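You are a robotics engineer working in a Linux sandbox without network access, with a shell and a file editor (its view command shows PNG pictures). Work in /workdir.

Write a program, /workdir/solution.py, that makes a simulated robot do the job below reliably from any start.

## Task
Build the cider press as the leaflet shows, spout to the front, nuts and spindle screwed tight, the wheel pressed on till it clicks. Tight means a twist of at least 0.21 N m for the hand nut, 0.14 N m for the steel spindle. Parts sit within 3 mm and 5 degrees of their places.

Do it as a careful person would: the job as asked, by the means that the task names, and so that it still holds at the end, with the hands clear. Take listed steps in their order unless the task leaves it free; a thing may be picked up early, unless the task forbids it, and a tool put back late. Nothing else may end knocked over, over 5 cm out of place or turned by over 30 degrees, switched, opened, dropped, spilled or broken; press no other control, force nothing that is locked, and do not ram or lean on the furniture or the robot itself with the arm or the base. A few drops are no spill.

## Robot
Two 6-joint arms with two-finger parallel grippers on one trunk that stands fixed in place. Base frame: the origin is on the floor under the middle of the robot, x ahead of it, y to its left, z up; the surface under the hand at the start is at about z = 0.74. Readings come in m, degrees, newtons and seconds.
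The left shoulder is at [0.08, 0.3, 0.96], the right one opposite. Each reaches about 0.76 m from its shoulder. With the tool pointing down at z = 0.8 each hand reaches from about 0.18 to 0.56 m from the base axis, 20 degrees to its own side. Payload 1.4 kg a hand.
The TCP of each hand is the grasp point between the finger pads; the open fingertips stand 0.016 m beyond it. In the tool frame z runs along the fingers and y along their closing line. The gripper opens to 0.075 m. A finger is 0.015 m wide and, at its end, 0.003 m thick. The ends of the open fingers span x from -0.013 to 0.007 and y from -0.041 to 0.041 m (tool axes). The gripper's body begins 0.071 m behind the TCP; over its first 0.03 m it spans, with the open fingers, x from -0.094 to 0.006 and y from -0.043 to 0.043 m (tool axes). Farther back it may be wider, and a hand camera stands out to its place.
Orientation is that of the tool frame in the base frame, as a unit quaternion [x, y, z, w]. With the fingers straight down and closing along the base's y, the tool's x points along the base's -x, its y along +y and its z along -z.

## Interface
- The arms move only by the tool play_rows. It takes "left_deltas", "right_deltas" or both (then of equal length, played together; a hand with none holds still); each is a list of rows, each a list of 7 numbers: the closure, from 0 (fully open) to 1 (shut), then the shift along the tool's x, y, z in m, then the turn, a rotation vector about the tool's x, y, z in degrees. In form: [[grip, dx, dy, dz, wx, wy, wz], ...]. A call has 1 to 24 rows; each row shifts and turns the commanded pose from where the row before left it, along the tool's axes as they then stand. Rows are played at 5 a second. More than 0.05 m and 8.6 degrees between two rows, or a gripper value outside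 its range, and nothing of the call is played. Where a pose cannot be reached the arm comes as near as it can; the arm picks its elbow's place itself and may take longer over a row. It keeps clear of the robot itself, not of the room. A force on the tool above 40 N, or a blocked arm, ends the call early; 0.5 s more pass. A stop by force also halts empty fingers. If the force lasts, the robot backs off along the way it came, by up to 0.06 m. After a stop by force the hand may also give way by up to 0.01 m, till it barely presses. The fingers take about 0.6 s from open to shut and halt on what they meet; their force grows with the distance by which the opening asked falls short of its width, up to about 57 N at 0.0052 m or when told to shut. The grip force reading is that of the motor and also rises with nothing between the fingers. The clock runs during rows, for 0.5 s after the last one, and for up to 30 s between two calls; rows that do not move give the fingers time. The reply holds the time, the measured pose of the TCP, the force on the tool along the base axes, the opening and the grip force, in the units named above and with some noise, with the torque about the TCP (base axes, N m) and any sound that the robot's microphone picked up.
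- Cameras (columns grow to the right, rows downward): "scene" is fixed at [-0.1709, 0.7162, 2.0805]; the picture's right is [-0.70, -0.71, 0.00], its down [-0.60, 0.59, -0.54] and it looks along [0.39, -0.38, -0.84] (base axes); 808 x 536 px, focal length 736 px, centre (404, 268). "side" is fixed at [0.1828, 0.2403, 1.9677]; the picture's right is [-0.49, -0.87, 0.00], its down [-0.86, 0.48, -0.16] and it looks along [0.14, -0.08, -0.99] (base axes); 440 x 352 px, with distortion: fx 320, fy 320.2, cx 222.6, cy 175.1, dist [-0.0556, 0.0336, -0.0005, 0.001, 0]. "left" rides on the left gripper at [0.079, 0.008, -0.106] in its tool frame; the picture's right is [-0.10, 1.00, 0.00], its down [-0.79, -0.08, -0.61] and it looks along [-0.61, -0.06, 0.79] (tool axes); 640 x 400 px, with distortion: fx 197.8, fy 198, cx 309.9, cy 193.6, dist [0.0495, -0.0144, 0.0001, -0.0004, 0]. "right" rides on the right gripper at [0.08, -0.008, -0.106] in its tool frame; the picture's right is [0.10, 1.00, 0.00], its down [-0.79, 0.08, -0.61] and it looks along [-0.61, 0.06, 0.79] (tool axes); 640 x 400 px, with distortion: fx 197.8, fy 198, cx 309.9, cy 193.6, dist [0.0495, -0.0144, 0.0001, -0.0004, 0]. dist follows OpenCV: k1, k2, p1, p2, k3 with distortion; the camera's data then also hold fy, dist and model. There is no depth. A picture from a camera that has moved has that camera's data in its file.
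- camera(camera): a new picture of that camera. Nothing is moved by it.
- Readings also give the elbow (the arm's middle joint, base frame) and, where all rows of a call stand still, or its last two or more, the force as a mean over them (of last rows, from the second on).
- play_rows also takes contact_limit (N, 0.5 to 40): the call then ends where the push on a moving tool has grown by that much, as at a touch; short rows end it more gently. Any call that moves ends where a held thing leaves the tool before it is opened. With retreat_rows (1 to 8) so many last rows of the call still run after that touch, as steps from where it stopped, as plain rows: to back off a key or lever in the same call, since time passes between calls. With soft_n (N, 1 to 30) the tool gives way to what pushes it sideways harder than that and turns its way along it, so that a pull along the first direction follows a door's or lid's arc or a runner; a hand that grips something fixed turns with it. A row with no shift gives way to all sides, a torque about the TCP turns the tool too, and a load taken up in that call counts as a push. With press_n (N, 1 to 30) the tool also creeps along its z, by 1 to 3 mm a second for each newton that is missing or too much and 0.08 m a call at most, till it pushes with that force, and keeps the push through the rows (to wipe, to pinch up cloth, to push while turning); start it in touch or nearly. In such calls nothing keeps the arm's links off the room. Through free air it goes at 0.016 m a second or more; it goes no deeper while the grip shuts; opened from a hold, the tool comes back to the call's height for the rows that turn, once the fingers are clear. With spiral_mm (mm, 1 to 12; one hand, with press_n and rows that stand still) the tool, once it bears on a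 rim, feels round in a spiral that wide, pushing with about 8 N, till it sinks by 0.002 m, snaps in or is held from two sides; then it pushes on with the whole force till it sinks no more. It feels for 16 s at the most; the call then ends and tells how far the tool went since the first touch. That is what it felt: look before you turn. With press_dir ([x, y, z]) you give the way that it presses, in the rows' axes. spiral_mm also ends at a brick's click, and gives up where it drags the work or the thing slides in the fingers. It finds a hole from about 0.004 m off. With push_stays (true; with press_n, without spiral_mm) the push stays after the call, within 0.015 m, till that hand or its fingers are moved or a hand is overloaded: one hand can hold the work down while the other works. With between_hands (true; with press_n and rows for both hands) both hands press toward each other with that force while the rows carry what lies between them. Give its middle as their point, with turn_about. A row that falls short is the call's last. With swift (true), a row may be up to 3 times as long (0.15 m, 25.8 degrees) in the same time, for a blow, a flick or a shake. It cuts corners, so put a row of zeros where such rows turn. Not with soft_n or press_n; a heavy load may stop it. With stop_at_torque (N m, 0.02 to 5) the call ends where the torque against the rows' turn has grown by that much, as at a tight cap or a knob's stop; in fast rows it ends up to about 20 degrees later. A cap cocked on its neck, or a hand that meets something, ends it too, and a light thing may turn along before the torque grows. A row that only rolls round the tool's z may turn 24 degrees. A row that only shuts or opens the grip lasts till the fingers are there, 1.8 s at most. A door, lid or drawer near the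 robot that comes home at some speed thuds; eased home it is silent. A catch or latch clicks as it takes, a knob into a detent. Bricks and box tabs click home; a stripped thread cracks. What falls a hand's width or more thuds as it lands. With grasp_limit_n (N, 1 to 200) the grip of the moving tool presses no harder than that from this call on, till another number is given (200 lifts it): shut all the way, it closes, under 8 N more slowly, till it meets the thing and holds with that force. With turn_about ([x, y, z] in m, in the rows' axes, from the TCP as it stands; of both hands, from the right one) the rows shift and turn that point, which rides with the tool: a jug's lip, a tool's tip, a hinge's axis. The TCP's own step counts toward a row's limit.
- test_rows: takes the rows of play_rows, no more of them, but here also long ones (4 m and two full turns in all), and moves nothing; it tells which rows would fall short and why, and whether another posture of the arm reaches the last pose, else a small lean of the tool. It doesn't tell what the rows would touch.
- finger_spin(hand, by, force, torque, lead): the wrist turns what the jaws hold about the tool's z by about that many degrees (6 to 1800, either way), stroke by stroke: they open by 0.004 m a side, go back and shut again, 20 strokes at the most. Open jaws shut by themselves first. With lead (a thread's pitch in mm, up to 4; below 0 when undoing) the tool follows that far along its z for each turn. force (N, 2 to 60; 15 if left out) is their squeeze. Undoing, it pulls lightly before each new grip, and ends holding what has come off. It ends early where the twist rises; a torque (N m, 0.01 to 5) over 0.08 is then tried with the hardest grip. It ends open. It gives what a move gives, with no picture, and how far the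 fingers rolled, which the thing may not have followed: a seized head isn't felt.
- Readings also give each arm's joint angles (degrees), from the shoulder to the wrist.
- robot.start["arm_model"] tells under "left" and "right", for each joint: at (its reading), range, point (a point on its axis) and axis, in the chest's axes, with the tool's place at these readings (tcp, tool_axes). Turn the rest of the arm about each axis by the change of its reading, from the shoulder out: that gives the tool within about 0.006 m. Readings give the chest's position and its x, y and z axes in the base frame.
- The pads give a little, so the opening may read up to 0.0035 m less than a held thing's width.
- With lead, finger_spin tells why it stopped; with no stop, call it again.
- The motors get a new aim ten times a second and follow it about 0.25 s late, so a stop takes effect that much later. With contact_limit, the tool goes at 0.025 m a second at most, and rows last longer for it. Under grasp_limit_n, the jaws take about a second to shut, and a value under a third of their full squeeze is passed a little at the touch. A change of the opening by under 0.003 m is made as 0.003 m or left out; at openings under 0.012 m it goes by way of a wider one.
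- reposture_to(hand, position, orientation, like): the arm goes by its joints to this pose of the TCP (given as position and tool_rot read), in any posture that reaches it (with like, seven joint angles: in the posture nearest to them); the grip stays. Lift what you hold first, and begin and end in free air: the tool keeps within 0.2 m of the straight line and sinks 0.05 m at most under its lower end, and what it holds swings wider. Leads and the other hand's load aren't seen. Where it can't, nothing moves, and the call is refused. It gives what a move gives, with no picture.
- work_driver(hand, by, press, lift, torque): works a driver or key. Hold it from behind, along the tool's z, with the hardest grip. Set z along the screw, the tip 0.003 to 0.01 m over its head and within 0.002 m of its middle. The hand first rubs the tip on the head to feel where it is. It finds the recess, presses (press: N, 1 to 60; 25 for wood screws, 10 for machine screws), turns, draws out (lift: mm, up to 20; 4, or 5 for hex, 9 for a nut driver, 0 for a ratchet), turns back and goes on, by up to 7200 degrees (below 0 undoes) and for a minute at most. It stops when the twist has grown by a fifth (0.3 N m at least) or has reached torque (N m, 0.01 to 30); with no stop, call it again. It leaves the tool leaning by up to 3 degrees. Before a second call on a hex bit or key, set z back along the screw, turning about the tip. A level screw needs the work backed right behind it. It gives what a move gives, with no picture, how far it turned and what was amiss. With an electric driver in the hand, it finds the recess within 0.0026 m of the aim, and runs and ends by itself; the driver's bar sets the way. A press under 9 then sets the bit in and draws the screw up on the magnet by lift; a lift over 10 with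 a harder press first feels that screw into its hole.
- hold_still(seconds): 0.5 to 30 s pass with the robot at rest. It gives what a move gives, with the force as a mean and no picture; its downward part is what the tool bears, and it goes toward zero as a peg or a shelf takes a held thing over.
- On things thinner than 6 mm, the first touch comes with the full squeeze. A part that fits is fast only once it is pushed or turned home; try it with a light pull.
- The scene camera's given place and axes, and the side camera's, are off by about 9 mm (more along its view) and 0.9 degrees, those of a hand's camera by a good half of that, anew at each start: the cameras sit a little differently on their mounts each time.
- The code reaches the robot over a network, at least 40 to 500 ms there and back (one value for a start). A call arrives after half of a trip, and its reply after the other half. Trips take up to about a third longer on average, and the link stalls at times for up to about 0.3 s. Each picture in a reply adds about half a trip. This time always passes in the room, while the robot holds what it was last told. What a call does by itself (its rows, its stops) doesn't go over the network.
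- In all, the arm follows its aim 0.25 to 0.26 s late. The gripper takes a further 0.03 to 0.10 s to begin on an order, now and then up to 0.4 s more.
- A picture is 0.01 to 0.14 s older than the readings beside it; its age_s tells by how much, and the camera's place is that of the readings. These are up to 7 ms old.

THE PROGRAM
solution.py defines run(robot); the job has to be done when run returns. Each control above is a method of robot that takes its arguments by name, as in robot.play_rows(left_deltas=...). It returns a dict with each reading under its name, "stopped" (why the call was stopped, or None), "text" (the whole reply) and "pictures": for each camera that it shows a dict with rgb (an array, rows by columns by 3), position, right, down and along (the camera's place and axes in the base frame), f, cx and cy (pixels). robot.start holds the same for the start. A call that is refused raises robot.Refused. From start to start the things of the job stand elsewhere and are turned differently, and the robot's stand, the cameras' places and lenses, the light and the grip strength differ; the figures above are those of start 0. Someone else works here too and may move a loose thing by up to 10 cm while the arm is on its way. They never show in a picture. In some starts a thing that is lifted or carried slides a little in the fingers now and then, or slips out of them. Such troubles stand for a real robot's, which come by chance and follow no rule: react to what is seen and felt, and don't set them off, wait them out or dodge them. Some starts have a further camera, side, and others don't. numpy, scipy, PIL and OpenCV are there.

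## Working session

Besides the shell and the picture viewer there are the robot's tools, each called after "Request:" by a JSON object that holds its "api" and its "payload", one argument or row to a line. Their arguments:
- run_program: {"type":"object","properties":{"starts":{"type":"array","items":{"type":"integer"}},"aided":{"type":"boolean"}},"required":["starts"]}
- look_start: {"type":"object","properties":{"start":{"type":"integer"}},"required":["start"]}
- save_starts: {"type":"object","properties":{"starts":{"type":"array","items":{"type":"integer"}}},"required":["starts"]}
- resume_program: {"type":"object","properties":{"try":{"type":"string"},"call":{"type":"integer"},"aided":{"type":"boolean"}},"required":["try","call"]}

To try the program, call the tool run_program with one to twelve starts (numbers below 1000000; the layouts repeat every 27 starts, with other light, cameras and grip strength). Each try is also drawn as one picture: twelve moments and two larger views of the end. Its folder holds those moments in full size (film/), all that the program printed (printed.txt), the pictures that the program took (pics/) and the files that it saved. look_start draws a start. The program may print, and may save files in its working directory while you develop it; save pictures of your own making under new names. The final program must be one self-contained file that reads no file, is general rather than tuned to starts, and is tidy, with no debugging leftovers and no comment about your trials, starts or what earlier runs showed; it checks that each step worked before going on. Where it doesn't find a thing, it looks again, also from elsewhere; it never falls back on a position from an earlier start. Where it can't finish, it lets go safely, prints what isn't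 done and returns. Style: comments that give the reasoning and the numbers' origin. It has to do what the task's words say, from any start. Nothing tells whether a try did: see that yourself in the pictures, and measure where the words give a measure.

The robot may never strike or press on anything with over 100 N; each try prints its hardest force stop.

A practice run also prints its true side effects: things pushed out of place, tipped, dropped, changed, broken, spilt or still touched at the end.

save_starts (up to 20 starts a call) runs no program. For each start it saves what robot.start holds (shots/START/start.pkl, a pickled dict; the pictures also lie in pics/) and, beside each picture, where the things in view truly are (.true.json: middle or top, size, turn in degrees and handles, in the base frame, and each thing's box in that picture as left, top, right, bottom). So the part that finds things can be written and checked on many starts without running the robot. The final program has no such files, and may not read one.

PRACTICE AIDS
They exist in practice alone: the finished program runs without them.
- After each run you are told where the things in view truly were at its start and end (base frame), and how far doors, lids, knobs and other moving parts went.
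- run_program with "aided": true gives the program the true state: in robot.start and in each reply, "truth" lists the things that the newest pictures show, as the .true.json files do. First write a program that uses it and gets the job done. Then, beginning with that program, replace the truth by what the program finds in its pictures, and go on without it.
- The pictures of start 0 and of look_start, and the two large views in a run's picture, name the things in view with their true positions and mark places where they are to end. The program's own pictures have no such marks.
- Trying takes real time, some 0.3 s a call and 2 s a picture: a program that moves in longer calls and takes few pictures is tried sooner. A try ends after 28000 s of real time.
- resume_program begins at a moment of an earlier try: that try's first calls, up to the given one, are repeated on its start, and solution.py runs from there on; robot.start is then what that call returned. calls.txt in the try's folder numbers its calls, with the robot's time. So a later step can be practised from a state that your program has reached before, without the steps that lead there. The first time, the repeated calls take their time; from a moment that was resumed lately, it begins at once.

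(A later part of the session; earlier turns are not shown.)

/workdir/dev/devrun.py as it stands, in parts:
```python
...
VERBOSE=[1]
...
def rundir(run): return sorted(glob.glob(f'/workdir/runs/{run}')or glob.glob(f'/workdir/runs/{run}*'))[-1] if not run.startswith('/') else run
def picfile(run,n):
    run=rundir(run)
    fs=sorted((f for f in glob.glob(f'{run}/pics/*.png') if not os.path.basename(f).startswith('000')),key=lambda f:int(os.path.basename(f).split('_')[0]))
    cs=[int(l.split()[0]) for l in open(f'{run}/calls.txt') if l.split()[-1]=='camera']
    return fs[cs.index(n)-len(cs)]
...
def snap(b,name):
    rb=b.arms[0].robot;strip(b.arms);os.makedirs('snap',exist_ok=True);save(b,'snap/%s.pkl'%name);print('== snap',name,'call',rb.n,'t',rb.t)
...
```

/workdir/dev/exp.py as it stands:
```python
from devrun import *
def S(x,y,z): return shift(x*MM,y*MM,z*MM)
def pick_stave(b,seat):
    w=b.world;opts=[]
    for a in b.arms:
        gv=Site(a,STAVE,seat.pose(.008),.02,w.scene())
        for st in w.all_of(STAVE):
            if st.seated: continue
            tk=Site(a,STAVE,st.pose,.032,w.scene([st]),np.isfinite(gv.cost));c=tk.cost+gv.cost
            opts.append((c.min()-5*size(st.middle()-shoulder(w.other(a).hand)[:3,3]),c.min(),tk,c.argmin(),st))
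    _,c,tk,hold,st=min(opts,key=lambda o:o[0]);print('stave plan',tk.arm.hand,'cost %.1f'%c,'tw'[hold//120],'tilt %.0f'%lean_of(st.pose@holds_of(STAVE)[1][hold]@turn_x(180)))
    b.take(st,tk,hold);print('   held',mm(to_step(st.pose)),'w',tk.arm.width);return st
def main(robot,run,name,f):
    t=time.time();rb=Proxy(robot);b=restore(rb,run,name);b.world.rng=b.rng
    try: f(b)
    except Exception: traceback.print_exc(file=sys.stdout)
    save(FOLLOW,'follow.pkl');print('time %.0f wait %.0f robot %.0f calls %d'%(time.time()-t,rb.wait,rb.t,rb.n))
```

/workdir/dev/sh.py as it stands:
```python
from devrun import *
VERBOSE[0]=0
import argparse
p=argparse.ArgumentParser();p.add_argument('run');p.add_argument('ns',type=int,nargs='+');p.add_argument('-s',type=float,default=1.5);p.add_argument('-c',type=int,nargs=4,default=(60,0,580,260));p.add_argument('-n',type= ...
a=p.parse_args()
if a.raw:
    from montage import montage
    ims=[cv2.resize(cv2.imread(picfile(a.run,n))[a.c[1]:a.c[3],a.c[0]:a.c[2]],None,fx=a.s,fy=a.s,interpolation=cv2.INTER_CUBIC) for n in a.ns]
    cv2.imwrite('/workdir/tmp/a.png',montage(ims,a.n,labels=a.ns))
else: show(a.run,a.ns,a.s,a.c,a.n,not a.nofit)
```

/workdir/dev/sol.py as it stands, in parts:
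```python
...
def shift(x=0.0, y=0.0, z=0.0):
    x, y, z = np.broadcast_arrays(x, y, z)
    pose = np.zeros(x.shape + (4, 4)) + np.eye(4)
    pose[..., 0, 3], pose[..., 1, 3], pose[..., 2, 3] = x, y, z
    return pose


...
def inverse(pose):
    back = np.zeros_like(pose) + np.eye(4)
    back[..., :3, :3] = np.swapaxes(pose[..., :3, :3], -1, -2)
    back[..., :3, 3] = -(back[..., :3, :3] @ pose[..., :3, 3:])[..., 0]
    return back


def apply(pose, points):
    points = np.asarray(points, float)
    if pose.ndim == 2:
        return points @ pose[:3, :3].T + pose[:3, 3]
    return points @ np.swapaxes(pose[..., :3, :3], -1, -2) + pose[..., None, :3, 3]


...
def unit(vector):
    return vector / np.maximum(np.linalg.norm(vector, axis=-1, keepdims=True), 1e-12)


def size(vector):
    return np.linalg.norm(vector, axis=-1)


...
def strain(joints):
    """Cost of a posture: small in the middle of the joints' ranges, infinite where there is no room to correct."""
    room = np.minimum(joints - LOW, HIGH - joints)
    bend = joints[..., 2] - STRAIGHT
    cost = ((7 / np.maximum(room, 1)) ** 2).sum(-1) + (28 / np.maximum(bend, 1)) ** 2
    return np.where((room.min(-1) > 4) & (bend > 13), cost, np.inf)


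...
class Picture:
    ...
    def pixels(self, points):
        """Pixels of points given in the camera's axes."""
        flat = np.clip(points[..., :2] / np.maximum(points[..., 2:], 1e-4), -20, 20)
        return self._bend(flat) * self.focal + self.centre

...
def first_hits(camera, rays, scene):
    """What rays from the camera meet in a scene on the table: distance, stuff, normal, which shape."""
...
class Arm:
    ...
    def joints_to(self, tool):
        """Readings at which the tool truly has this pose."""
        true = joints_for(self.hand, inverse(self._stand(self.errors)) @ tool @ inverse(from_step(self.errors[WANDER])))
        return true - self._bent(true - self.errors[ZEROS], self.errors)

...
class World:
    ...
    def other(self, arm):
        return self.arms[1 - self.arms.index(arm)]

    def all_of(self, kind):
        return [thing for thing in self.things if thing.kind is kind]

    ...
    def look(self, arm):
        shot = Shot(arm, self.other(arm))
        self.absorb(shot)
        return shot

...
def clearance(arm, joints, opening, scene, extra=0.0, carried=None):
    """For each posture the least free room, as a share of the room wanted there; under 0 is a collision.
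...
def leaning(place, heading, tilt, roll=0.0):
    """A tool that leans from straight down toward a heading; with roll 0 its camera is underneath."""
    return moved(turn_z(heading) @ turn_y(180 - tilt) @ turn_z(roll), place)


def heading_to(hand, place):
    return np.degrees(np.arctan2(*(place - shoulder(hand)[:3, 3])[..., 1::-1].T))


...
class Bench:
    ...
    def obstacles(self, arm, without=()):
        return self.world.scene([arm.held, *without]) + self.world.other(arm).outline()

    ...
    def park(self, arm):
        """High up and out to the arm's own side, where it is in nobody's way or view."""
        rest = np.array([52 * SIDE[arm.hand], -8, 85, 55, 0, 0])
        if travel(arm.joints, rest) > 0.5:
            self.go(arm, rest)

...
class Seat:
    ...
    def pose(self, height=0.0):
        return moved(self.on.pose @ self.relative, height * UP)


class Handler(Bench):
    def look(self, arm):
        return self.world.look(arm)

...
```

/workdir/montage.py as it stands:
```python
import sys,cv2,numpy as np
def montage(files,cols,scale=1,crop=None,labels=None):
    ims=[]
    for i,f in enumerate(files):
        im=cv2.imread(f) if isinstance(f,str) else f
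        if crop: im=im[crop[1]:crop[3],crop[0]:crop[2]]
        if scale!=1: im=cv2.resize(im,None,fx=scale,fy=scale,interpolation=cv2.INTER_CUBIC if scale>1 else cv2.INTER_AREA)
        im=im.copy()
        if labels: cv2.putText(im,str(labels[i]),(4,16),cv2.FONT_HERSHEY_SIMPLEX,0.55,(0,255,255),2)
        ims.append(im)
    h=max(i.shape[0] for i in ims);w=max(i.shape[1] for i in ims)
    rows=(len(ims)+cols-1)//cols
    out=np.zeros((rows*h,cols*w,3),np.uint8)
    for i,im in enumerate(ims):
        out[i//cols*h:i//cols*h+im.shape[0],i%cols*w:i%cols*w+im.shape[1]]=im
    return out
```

View /workdir/tmp/a.png

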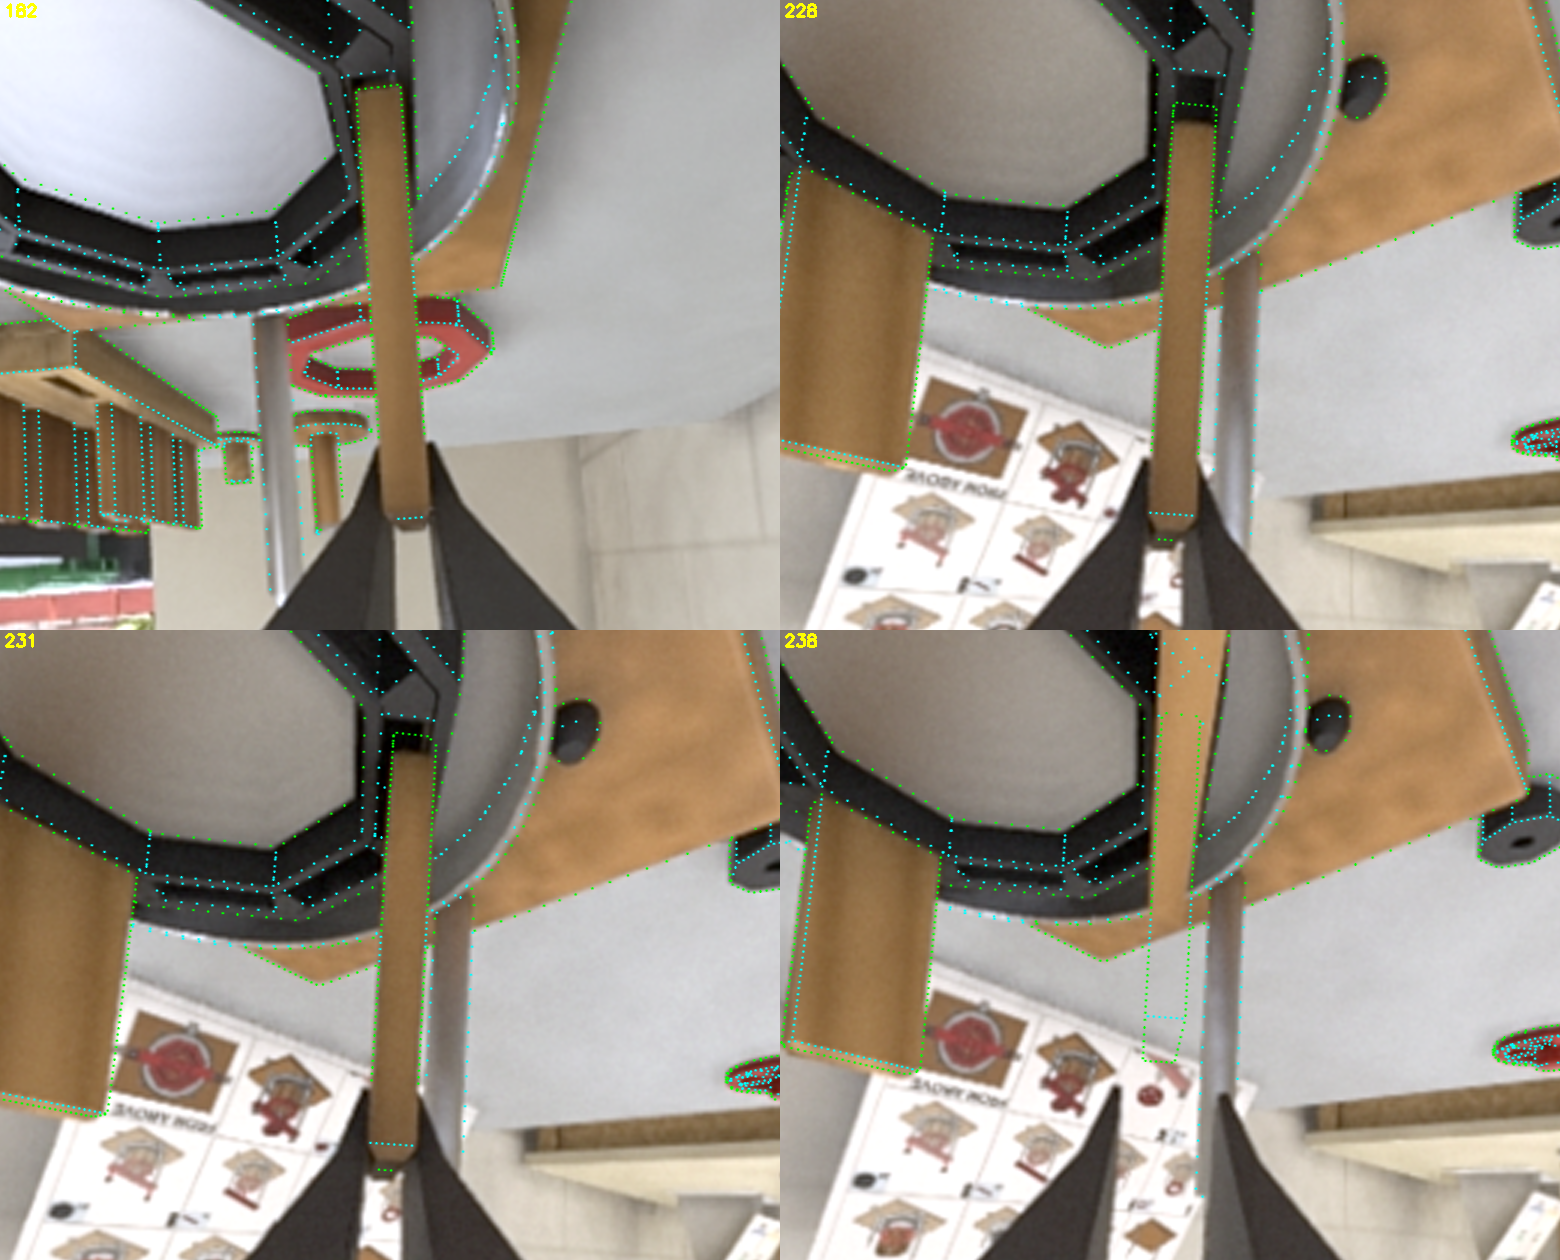

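```bash
cd /workdir/dev; python sh.py 018 198 200 203 206 -s 3 -c 180 20 440 230 2>&1 | tail -3; cp ../tmp/a.png ../tmp/b.png; python - <<'E'
from devrun import *
from montage import montage
ims=[]
for n,(x,y) in ((182,(305,50)),(182,(315,190)),(228,(318,55)),(228,(310,192)),(189,(300,50)),(189,(310,165)),(156,(310,190)),(228,(205,165))):
    im=cv2.imread(picfile('018',n))[max(y-24,0):y+24,x-24:x+24].astype(np.float32)
    im=(255*(im/255)**.6).astype(np.uint8)
    ims.append(cv2.resize(im,None,fx=8,fy=8,interpolation=cv2.INTER_CUBIC))
cv2.imwrite('/workdir/tmp/a.png',montage(ims,4))
E
```

```text
(no output)
```

View /workdir/tmp/b.png

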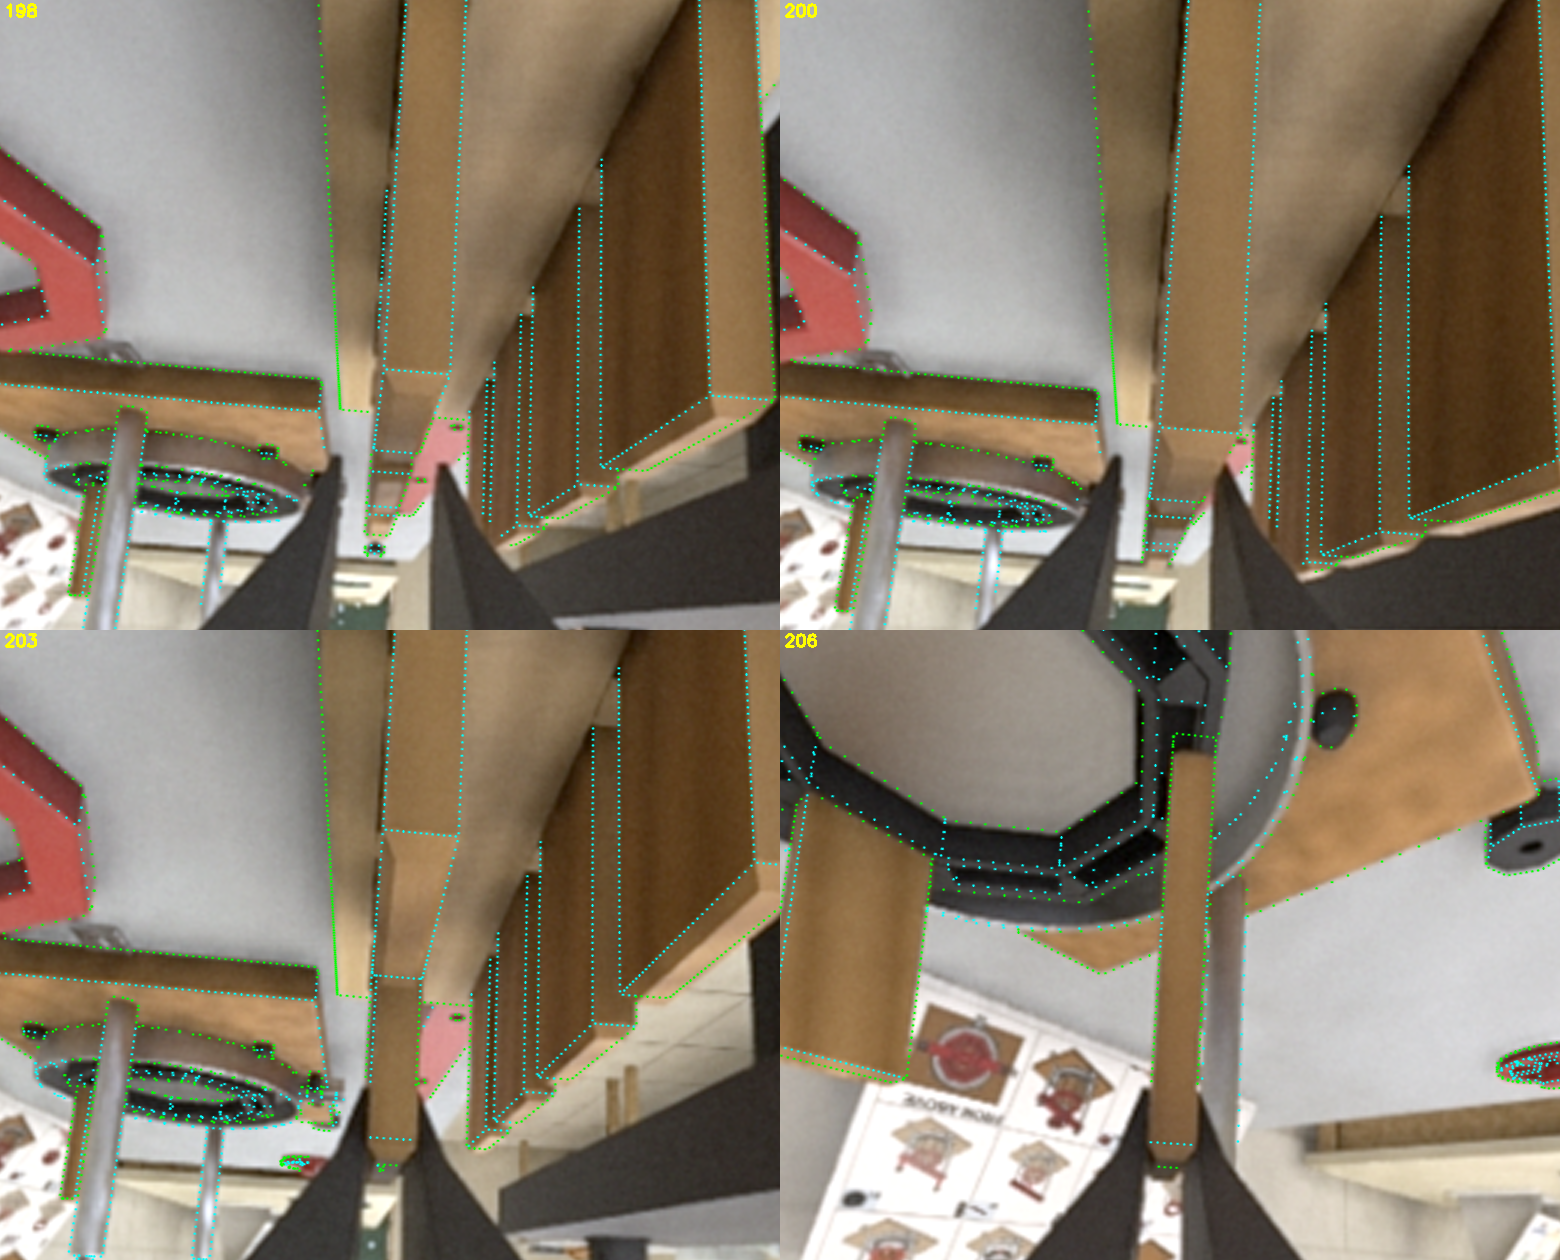

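View /workdir/tmp/a.png

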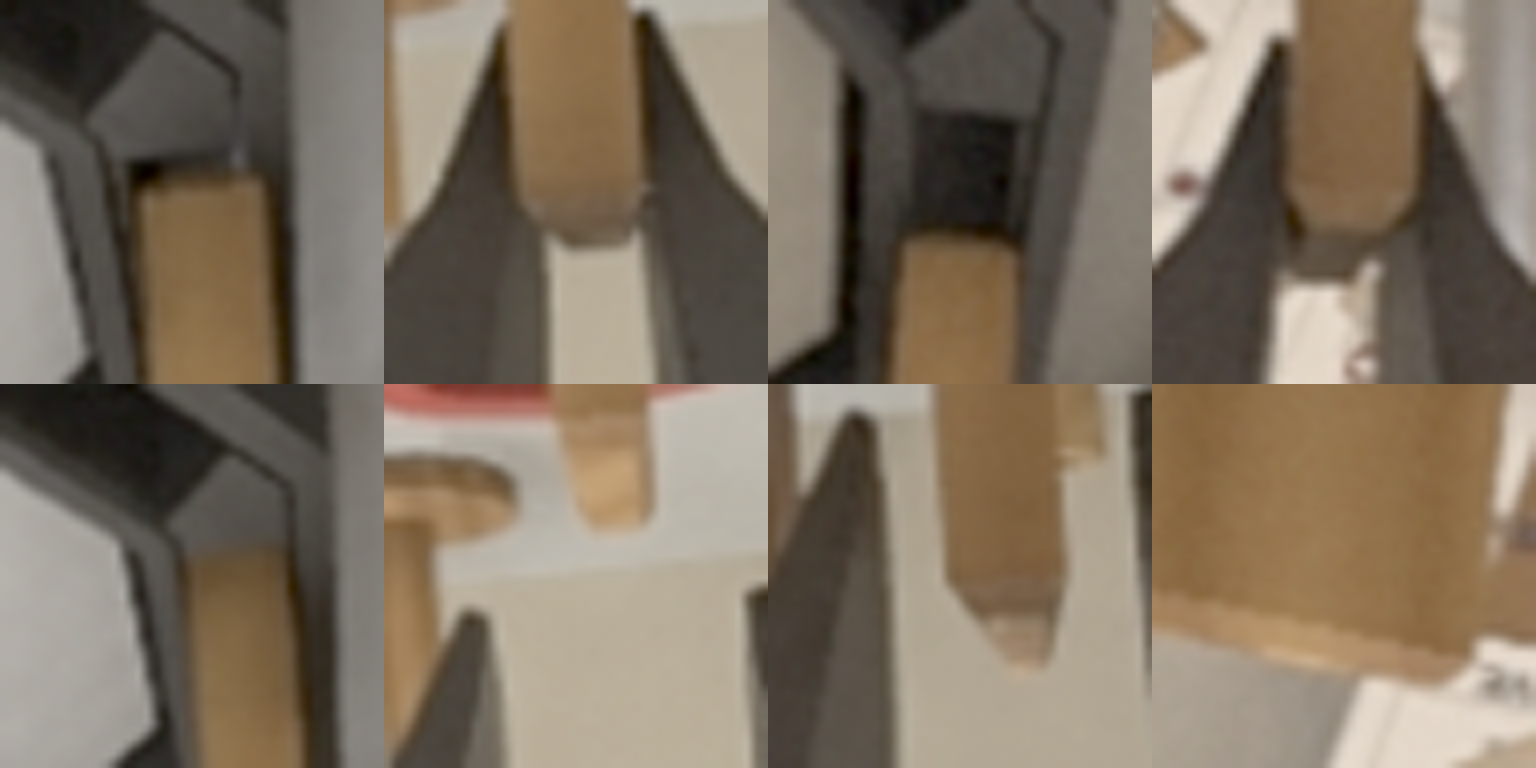

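```bash
cd /workdir; cat >> dev/exp.py <<'E'
def close_view(b,arm,target,distance,elev,unlike=()):
    """dev: picture from about this elevation"""
    rng=b.rng;count=6000;scene=b.obstacles(arm)
    rays=unit(np.c_[rng.uniform(-.45,-.08,count),rng.uniform(-.4,.4,count),np.ones(count)])
    d=distance*rng.uniform(1,1.8,count);ahead=arm.mount[:3,3]+rays*d[:,None]
    tools=leaning(target,heading_to(arm.hand,target)+rng.uniform(-100,100,count),rng.uniform(-30,75,count),rng.uniform(-100,100,count))@shift(*-ahead.T)
    J=arm.joints_to(tools);eye=(tools@arm.mount)[:,:3,3];v=unit(eye-target);el=np.degrees(np.arcsin(v[:,2]))
    cost=.3*strain(J)+12*d/distance+np.abs(el-elev)/3
    for u in unlike: cost=cost+8*np.exp(-(size(v-u)/.6)**2)
    best=np.argsort(cost)[:min(np.isfinite(cost).sum(),900)]
    if not len(best): return
    for k in best[clearance(arm,J[best],arm.opening,scene,.012)>1]:
        s=target-eye[k]
        if first_hits(shift(*eye[k]),unit(s)[None],scene)[0][0]>size(s)-.025:
            b.park(b.world.other(arm))
            try: b.go(arm,J[k],WIDEST)
            except Trouble: continue
            sh=b.look(arm);print('view',sh.n,'d %.0f el %.0f'%(d[k]*1e3,el[k]),sh.picture.pixels(apply(inverse(sh.picture.pose),target)).round());return v[k]
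E
cat > solution.py <<'E'
import sys; sys.path.insert(0,'/workdir/dev')
from exp import *
def f(b):
    w=b.world;L,R=b.arms;VERBOSE[0]=0;T=lambda k,i=0:w.all_of(k)[i]
    for a in b.arms: a.lead={1:np.array([.6,1.25,.5,.7,.9,.7]),-1:-np.array([.6,1.6,1.2,1.2,.9,.7])}
    def views(name,arm,th,p,els,d=.085):
        print(name);seen=[]
        for el in els:
            v=close_view(b,arm,apply(th.pose,np.array(p)*MM),d,el,seen)
            if v is not None: seen.append(v)
    views('wheel',L,T(WHEEL),(0,0,12),(80,45,20))
    views('nut',L,max(w.all_of(NUT),key=lambda t:t.pose[1,3]),(0,0,12),(80,45,20))
    views('spout',L,T(PAN),(-105,0,12),(70,35,20))
    views('boss',L,T(PAN),(0,0,7),(70,40),.12)
    views('ring',L,T(RING),(0,0,15),(65,35),.12)
    views('rod',L,b.base,(0,122,195),(70,30,5))
    views('pins',L,b.base,(-95,30,25),(60,30),.1)
    views('peg',L,b.base,(-73,73,25),(35,))
    for x in (-122,0,122): views('beam',L if apply(T(BEAM).pose,(x*MM,0,0))[1]>0 else R,T(BEAM),(x,0,20),(75,35))
    views('hoop',R,T(HOOP),(0,0,12),(70,40,25),.12)
    views('ram',R,T(RAM),(0,0,110),(80,40,10));views('ramfoot',R,T(RAM),(0,0,20),(30,),.13)
    views('spindle',R,T(SPINDLE),(0,0,45),(80,60,40,30))
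    views('cup',R,T(CUP),(0,0,45),(70,30))
    views('stave',R,T(STAVE,0),(0,0,95),(60,25,5))
    snap(b,'close')
def run(robot): main(robot,'013_start0','survey',f)
E
```

```text
(no output)
```

Request:
{"api": "resume_program", "payload": {
  "try": "013_start0",
  "call": 46,
  "aided": true
}}

```text
start 0: the program ran to its end; ended at 343 s after 98 calls; force stops 0; side effects: none; picture: runs/019_start0/film.png
truly, at the start (base frame, m): juice pan middle [0.39, 0.422, 0.752], turned -180.0 degrees; slotted ring middle [0.616, 0.355, 0.75], turned 120.0 degrees; oak stave middle [0.299, -0.105, 0.798], turned -90.0 degrees; oak stave middle [0.299, -0.159, 0.798], turned -90.0 degrees; oak stave middle [0.299, -0.213, 0.798], turned -90.0 degrees; oak stave middle [0.299, -0.267, 0.798], turned -90.0 degrees; oak stave middle [0.349, -0.105, 0.798], turned -90.0 degrees; oak stave middle [0.349, -0.159, 0.798], turned -90.0 degrees; oak stave middle [0.349, -0.213, 0.798], turned -90.0 degrees; oak stave middle [0.349, -0.267, 0.798], turned -90.0 degrees; top hoop middle [0.537, -0.157, 0.749], turned 26.0 degrees; wooden ram middle [0.461, -0.354, 0.798], turned 89.0 degrees; cross beam middle [0.311, 0.08, 0.751], turned -94.0 degrees; hand nut middle [0.329, 0.549, 0.749], turned -113.0 degrees; hand nut middle [0.392, 0.281, 0.749], turned -89.0 degrees; steel spindle middle [0.298, -0.366, 0.751], turned -77.0 degrees
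truly, at the end (base frame, m): juice pan middle [0.39, 0.422, 0.752], turned -180.0 degrees; slotted ring middle [0.616, 0.355, 0.75], turned 120.0 degrees; oak stave middle [0.299, -0.105, 0.798], turned -90.0 degrees; oak stave middle [0.299, -0.159, 0.798], turned -90.0 degrees; oak stave middle [0.299, -0.213, 0.798], turned -90.0 degrees; oak stave middle [0.299, -0.267, 0.798], turned -90.0 degrees; oak stave middle [0.349, -0.105, 0.798], turned -90.0 degrees; oak stave middle [0.349, -0.159, 0.798], turned -90.0 degrees; oak stave middle [0.349, -0.213, 0.798], turned -90.0 degrees; oak stave middle [0.349, -0.267, 0.798], turned -90.0 degrees; top hoop middle [0.537, -0.157, 0.749], turned 26.0 degrees; wooden ram middle [0.461, -0.354, 0.798], turned 89.0 degrees; cross beam middle [0.311, 0.08, 0.751], turned -94.0 degrees; hand nut middle [0.329, 0.549, 0.749], turned -113.0 degrees; hand nut middle [0.392, 0.281, 0.749], turned -89.0 degrees; steel spindle middle [0.298, -0.366, 0.751], turned -77.0 degrees
wheel
view 48 d 120 el 76 [249.  65.]
view 51 d 90 el 45 [309.  83.]
view 54 d 86 el 18 [266. 107.]
nut
view 57 d 124 el 80 [373.  77.]
view 59 d 88 el 43 [279.  80.]
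view 61 d 87 el 22 [298.  82.]
spout
view 63 d 113 el 67 [303.  76.]
view 65 d 85 el 35 [370.  83.]
view 68 d 90 el 17 [293. 117.]
boss
view 70 d 125 el 67 [299.  78.]
view 72 d 131 el 40 [314.  98.]
ring
view 75 d 150 el 65 [396. 101.]
view 78 d 134 el 35 [388.  98.]
rod
view 80 d 86 el 69 [328.  66.]
view 82 d 86 el 30 [303. 116.]
view 85 d 85 el 7 [276.  70.]
pins
view 88 d 101 el 57 [297.  68.]
view 91 d 102 el 29 [244.  95.]
peg
view 94 d 92 el 37 [399.  81.]
beam
view 99 d 92 el 38 [272. 100.]
beam
view 103 d 90 el 32 [279.  83.]
beam
view 105 d 115 el 77 [361.  65.]
view 108 d 91 el 33 [260.  88.]
hoop
view 112 d 134 el 67 [248.  86.]
view 115 d 123 el 39 [385.  99.]
view 117 d 121 el 24 [310. 133.]
ram
view 119 d 86 el 79 [329. 102.]
view 121 d 86 el 40 [262. 136.]
view 123 d 88 el 10 [268. 133.]
ramfoot
view 125 d 133 el 26 [308. 112.]
spindle
view 128 d 129 el 80 [264.  91.]
view 130 d 85 el 41 [294.  89.]
view 132 d 110 el 39 [283.  79.]
view 134 d 110 el 28 [338. 123.]
cup
view 136 d 86 el 67 [357.  91.]
view 138 d 87 el 31 [235. 142.]
stave
view 140 d 85 el 59 [260. 129.]
view 142 d 86 el 24 [348. 147.]
view 144 d 87 el 4 [299. 114.]
== snap close call 144 t 342.7
time 177 wait 160 robot 343 calls 144
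```

```bash
cd /workdir/dev; cat > cl.py <<'E'
from devrun import *
from montage import montage
import re
V={int(m[0]):(int(m[1]),int(m[2])) for m in re.findall(r'view (\d+) .*\[ ?(\d+)\. +(\d+)\.\]',open(rundir('019')+'/printed.txt').read())}
def crops(ns,r,s,cols,out='a',g=.65):
    ims=[]
    for n in ns:
        x,y=V[n];y=max(y,r);im=cv2.imread(picfile('019',n))[y-r:y+r,x-r:x+r].astype(np.float32)
        im=cv2.resize((255*(im/255)**g).astype(np.uint8),None,fx=s,fy=s,interpolation=cv2.INTER_CUBIC);ims.append(np.ascontiguousarray(im[::-1,::-1]))
    cv2.imwrite(f'/workdir/tmp/{out}.png',montage(ims,cols,labels=ns))
if __name__=='__main__':
    crops([57,59,61,80,82,85,119,121,123,105,103,108],48,4,4,'a')
    crops([48,51,54,128,130,134],100,2.5,3,'b')
E
python cl.py
```

```text
(no output)
```

View /workdir/tmp/a.png

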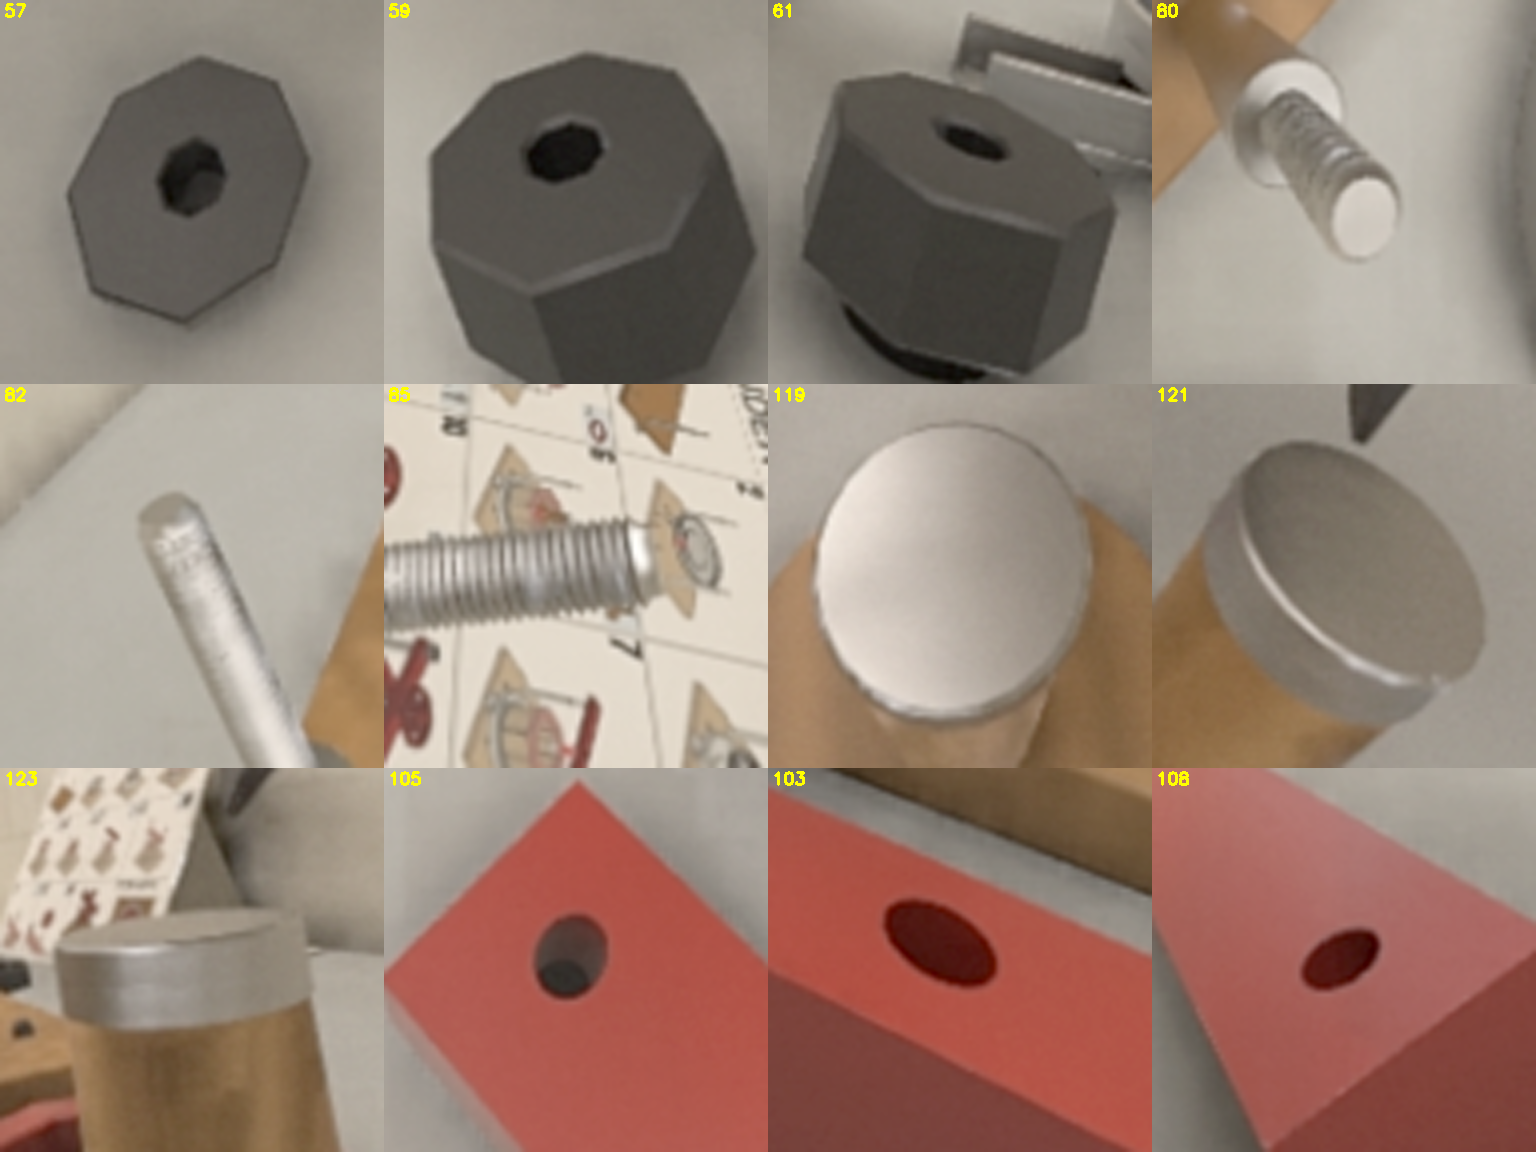

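View /workdir/tmp/b.png

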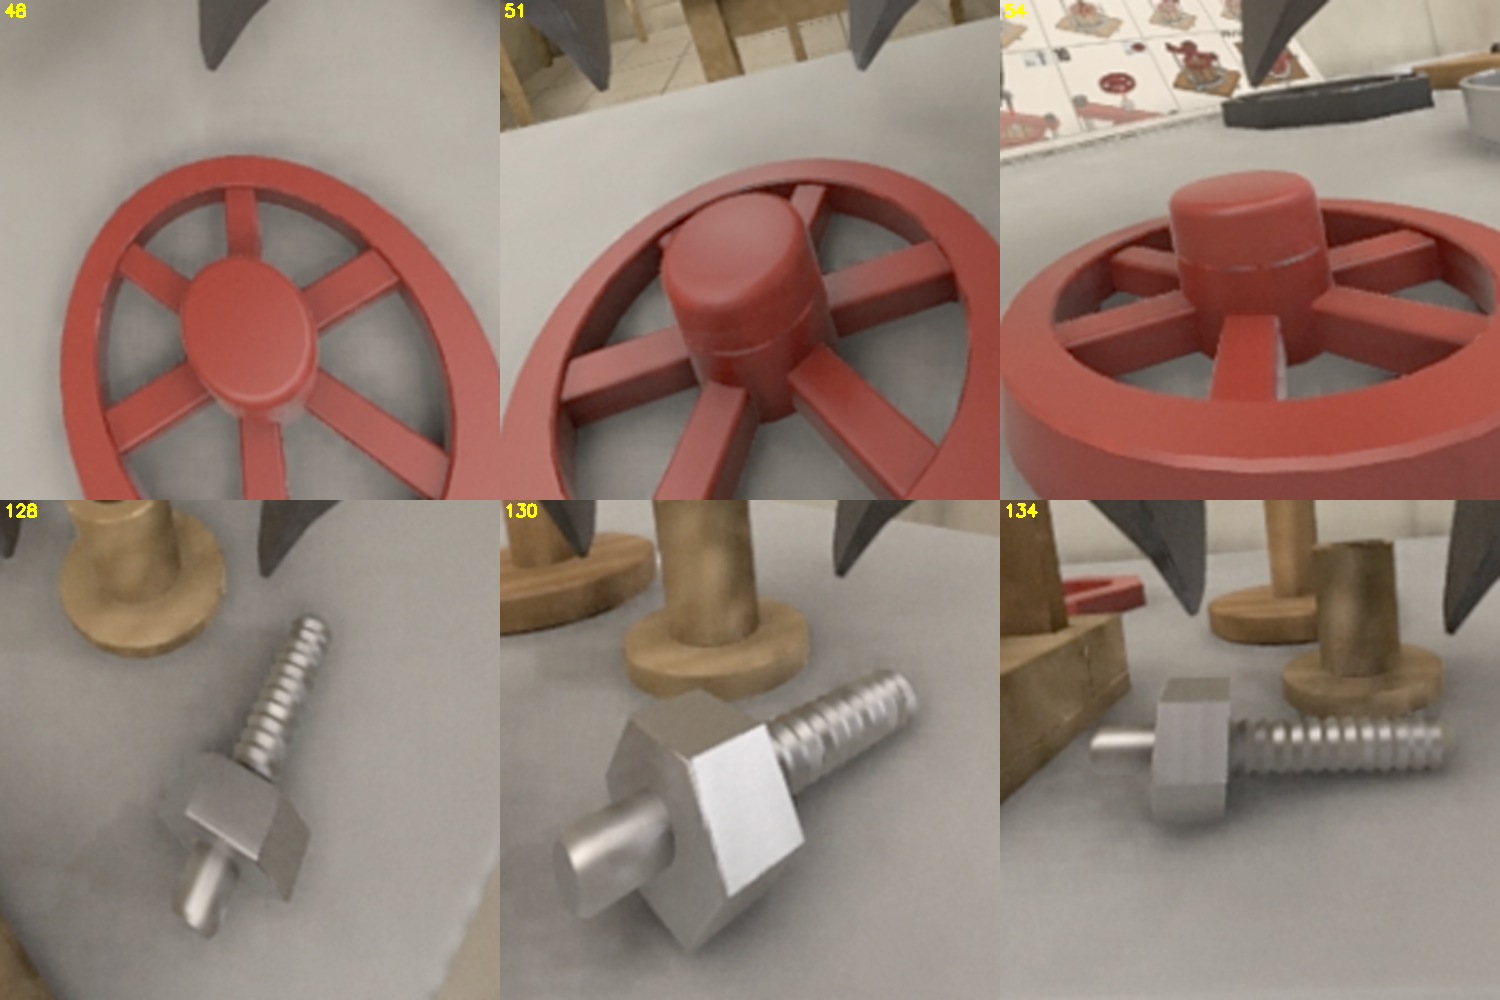

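```bash
cd /workdir/dev; python - <<'E'
from cl import *
crops([63,65,68,88,91,94,140,142,144,136,138,125],64,3,4,'a')
crops([70,72,75,78,112,115],125,2,3,'b')
E
```

```text
(no output)
```

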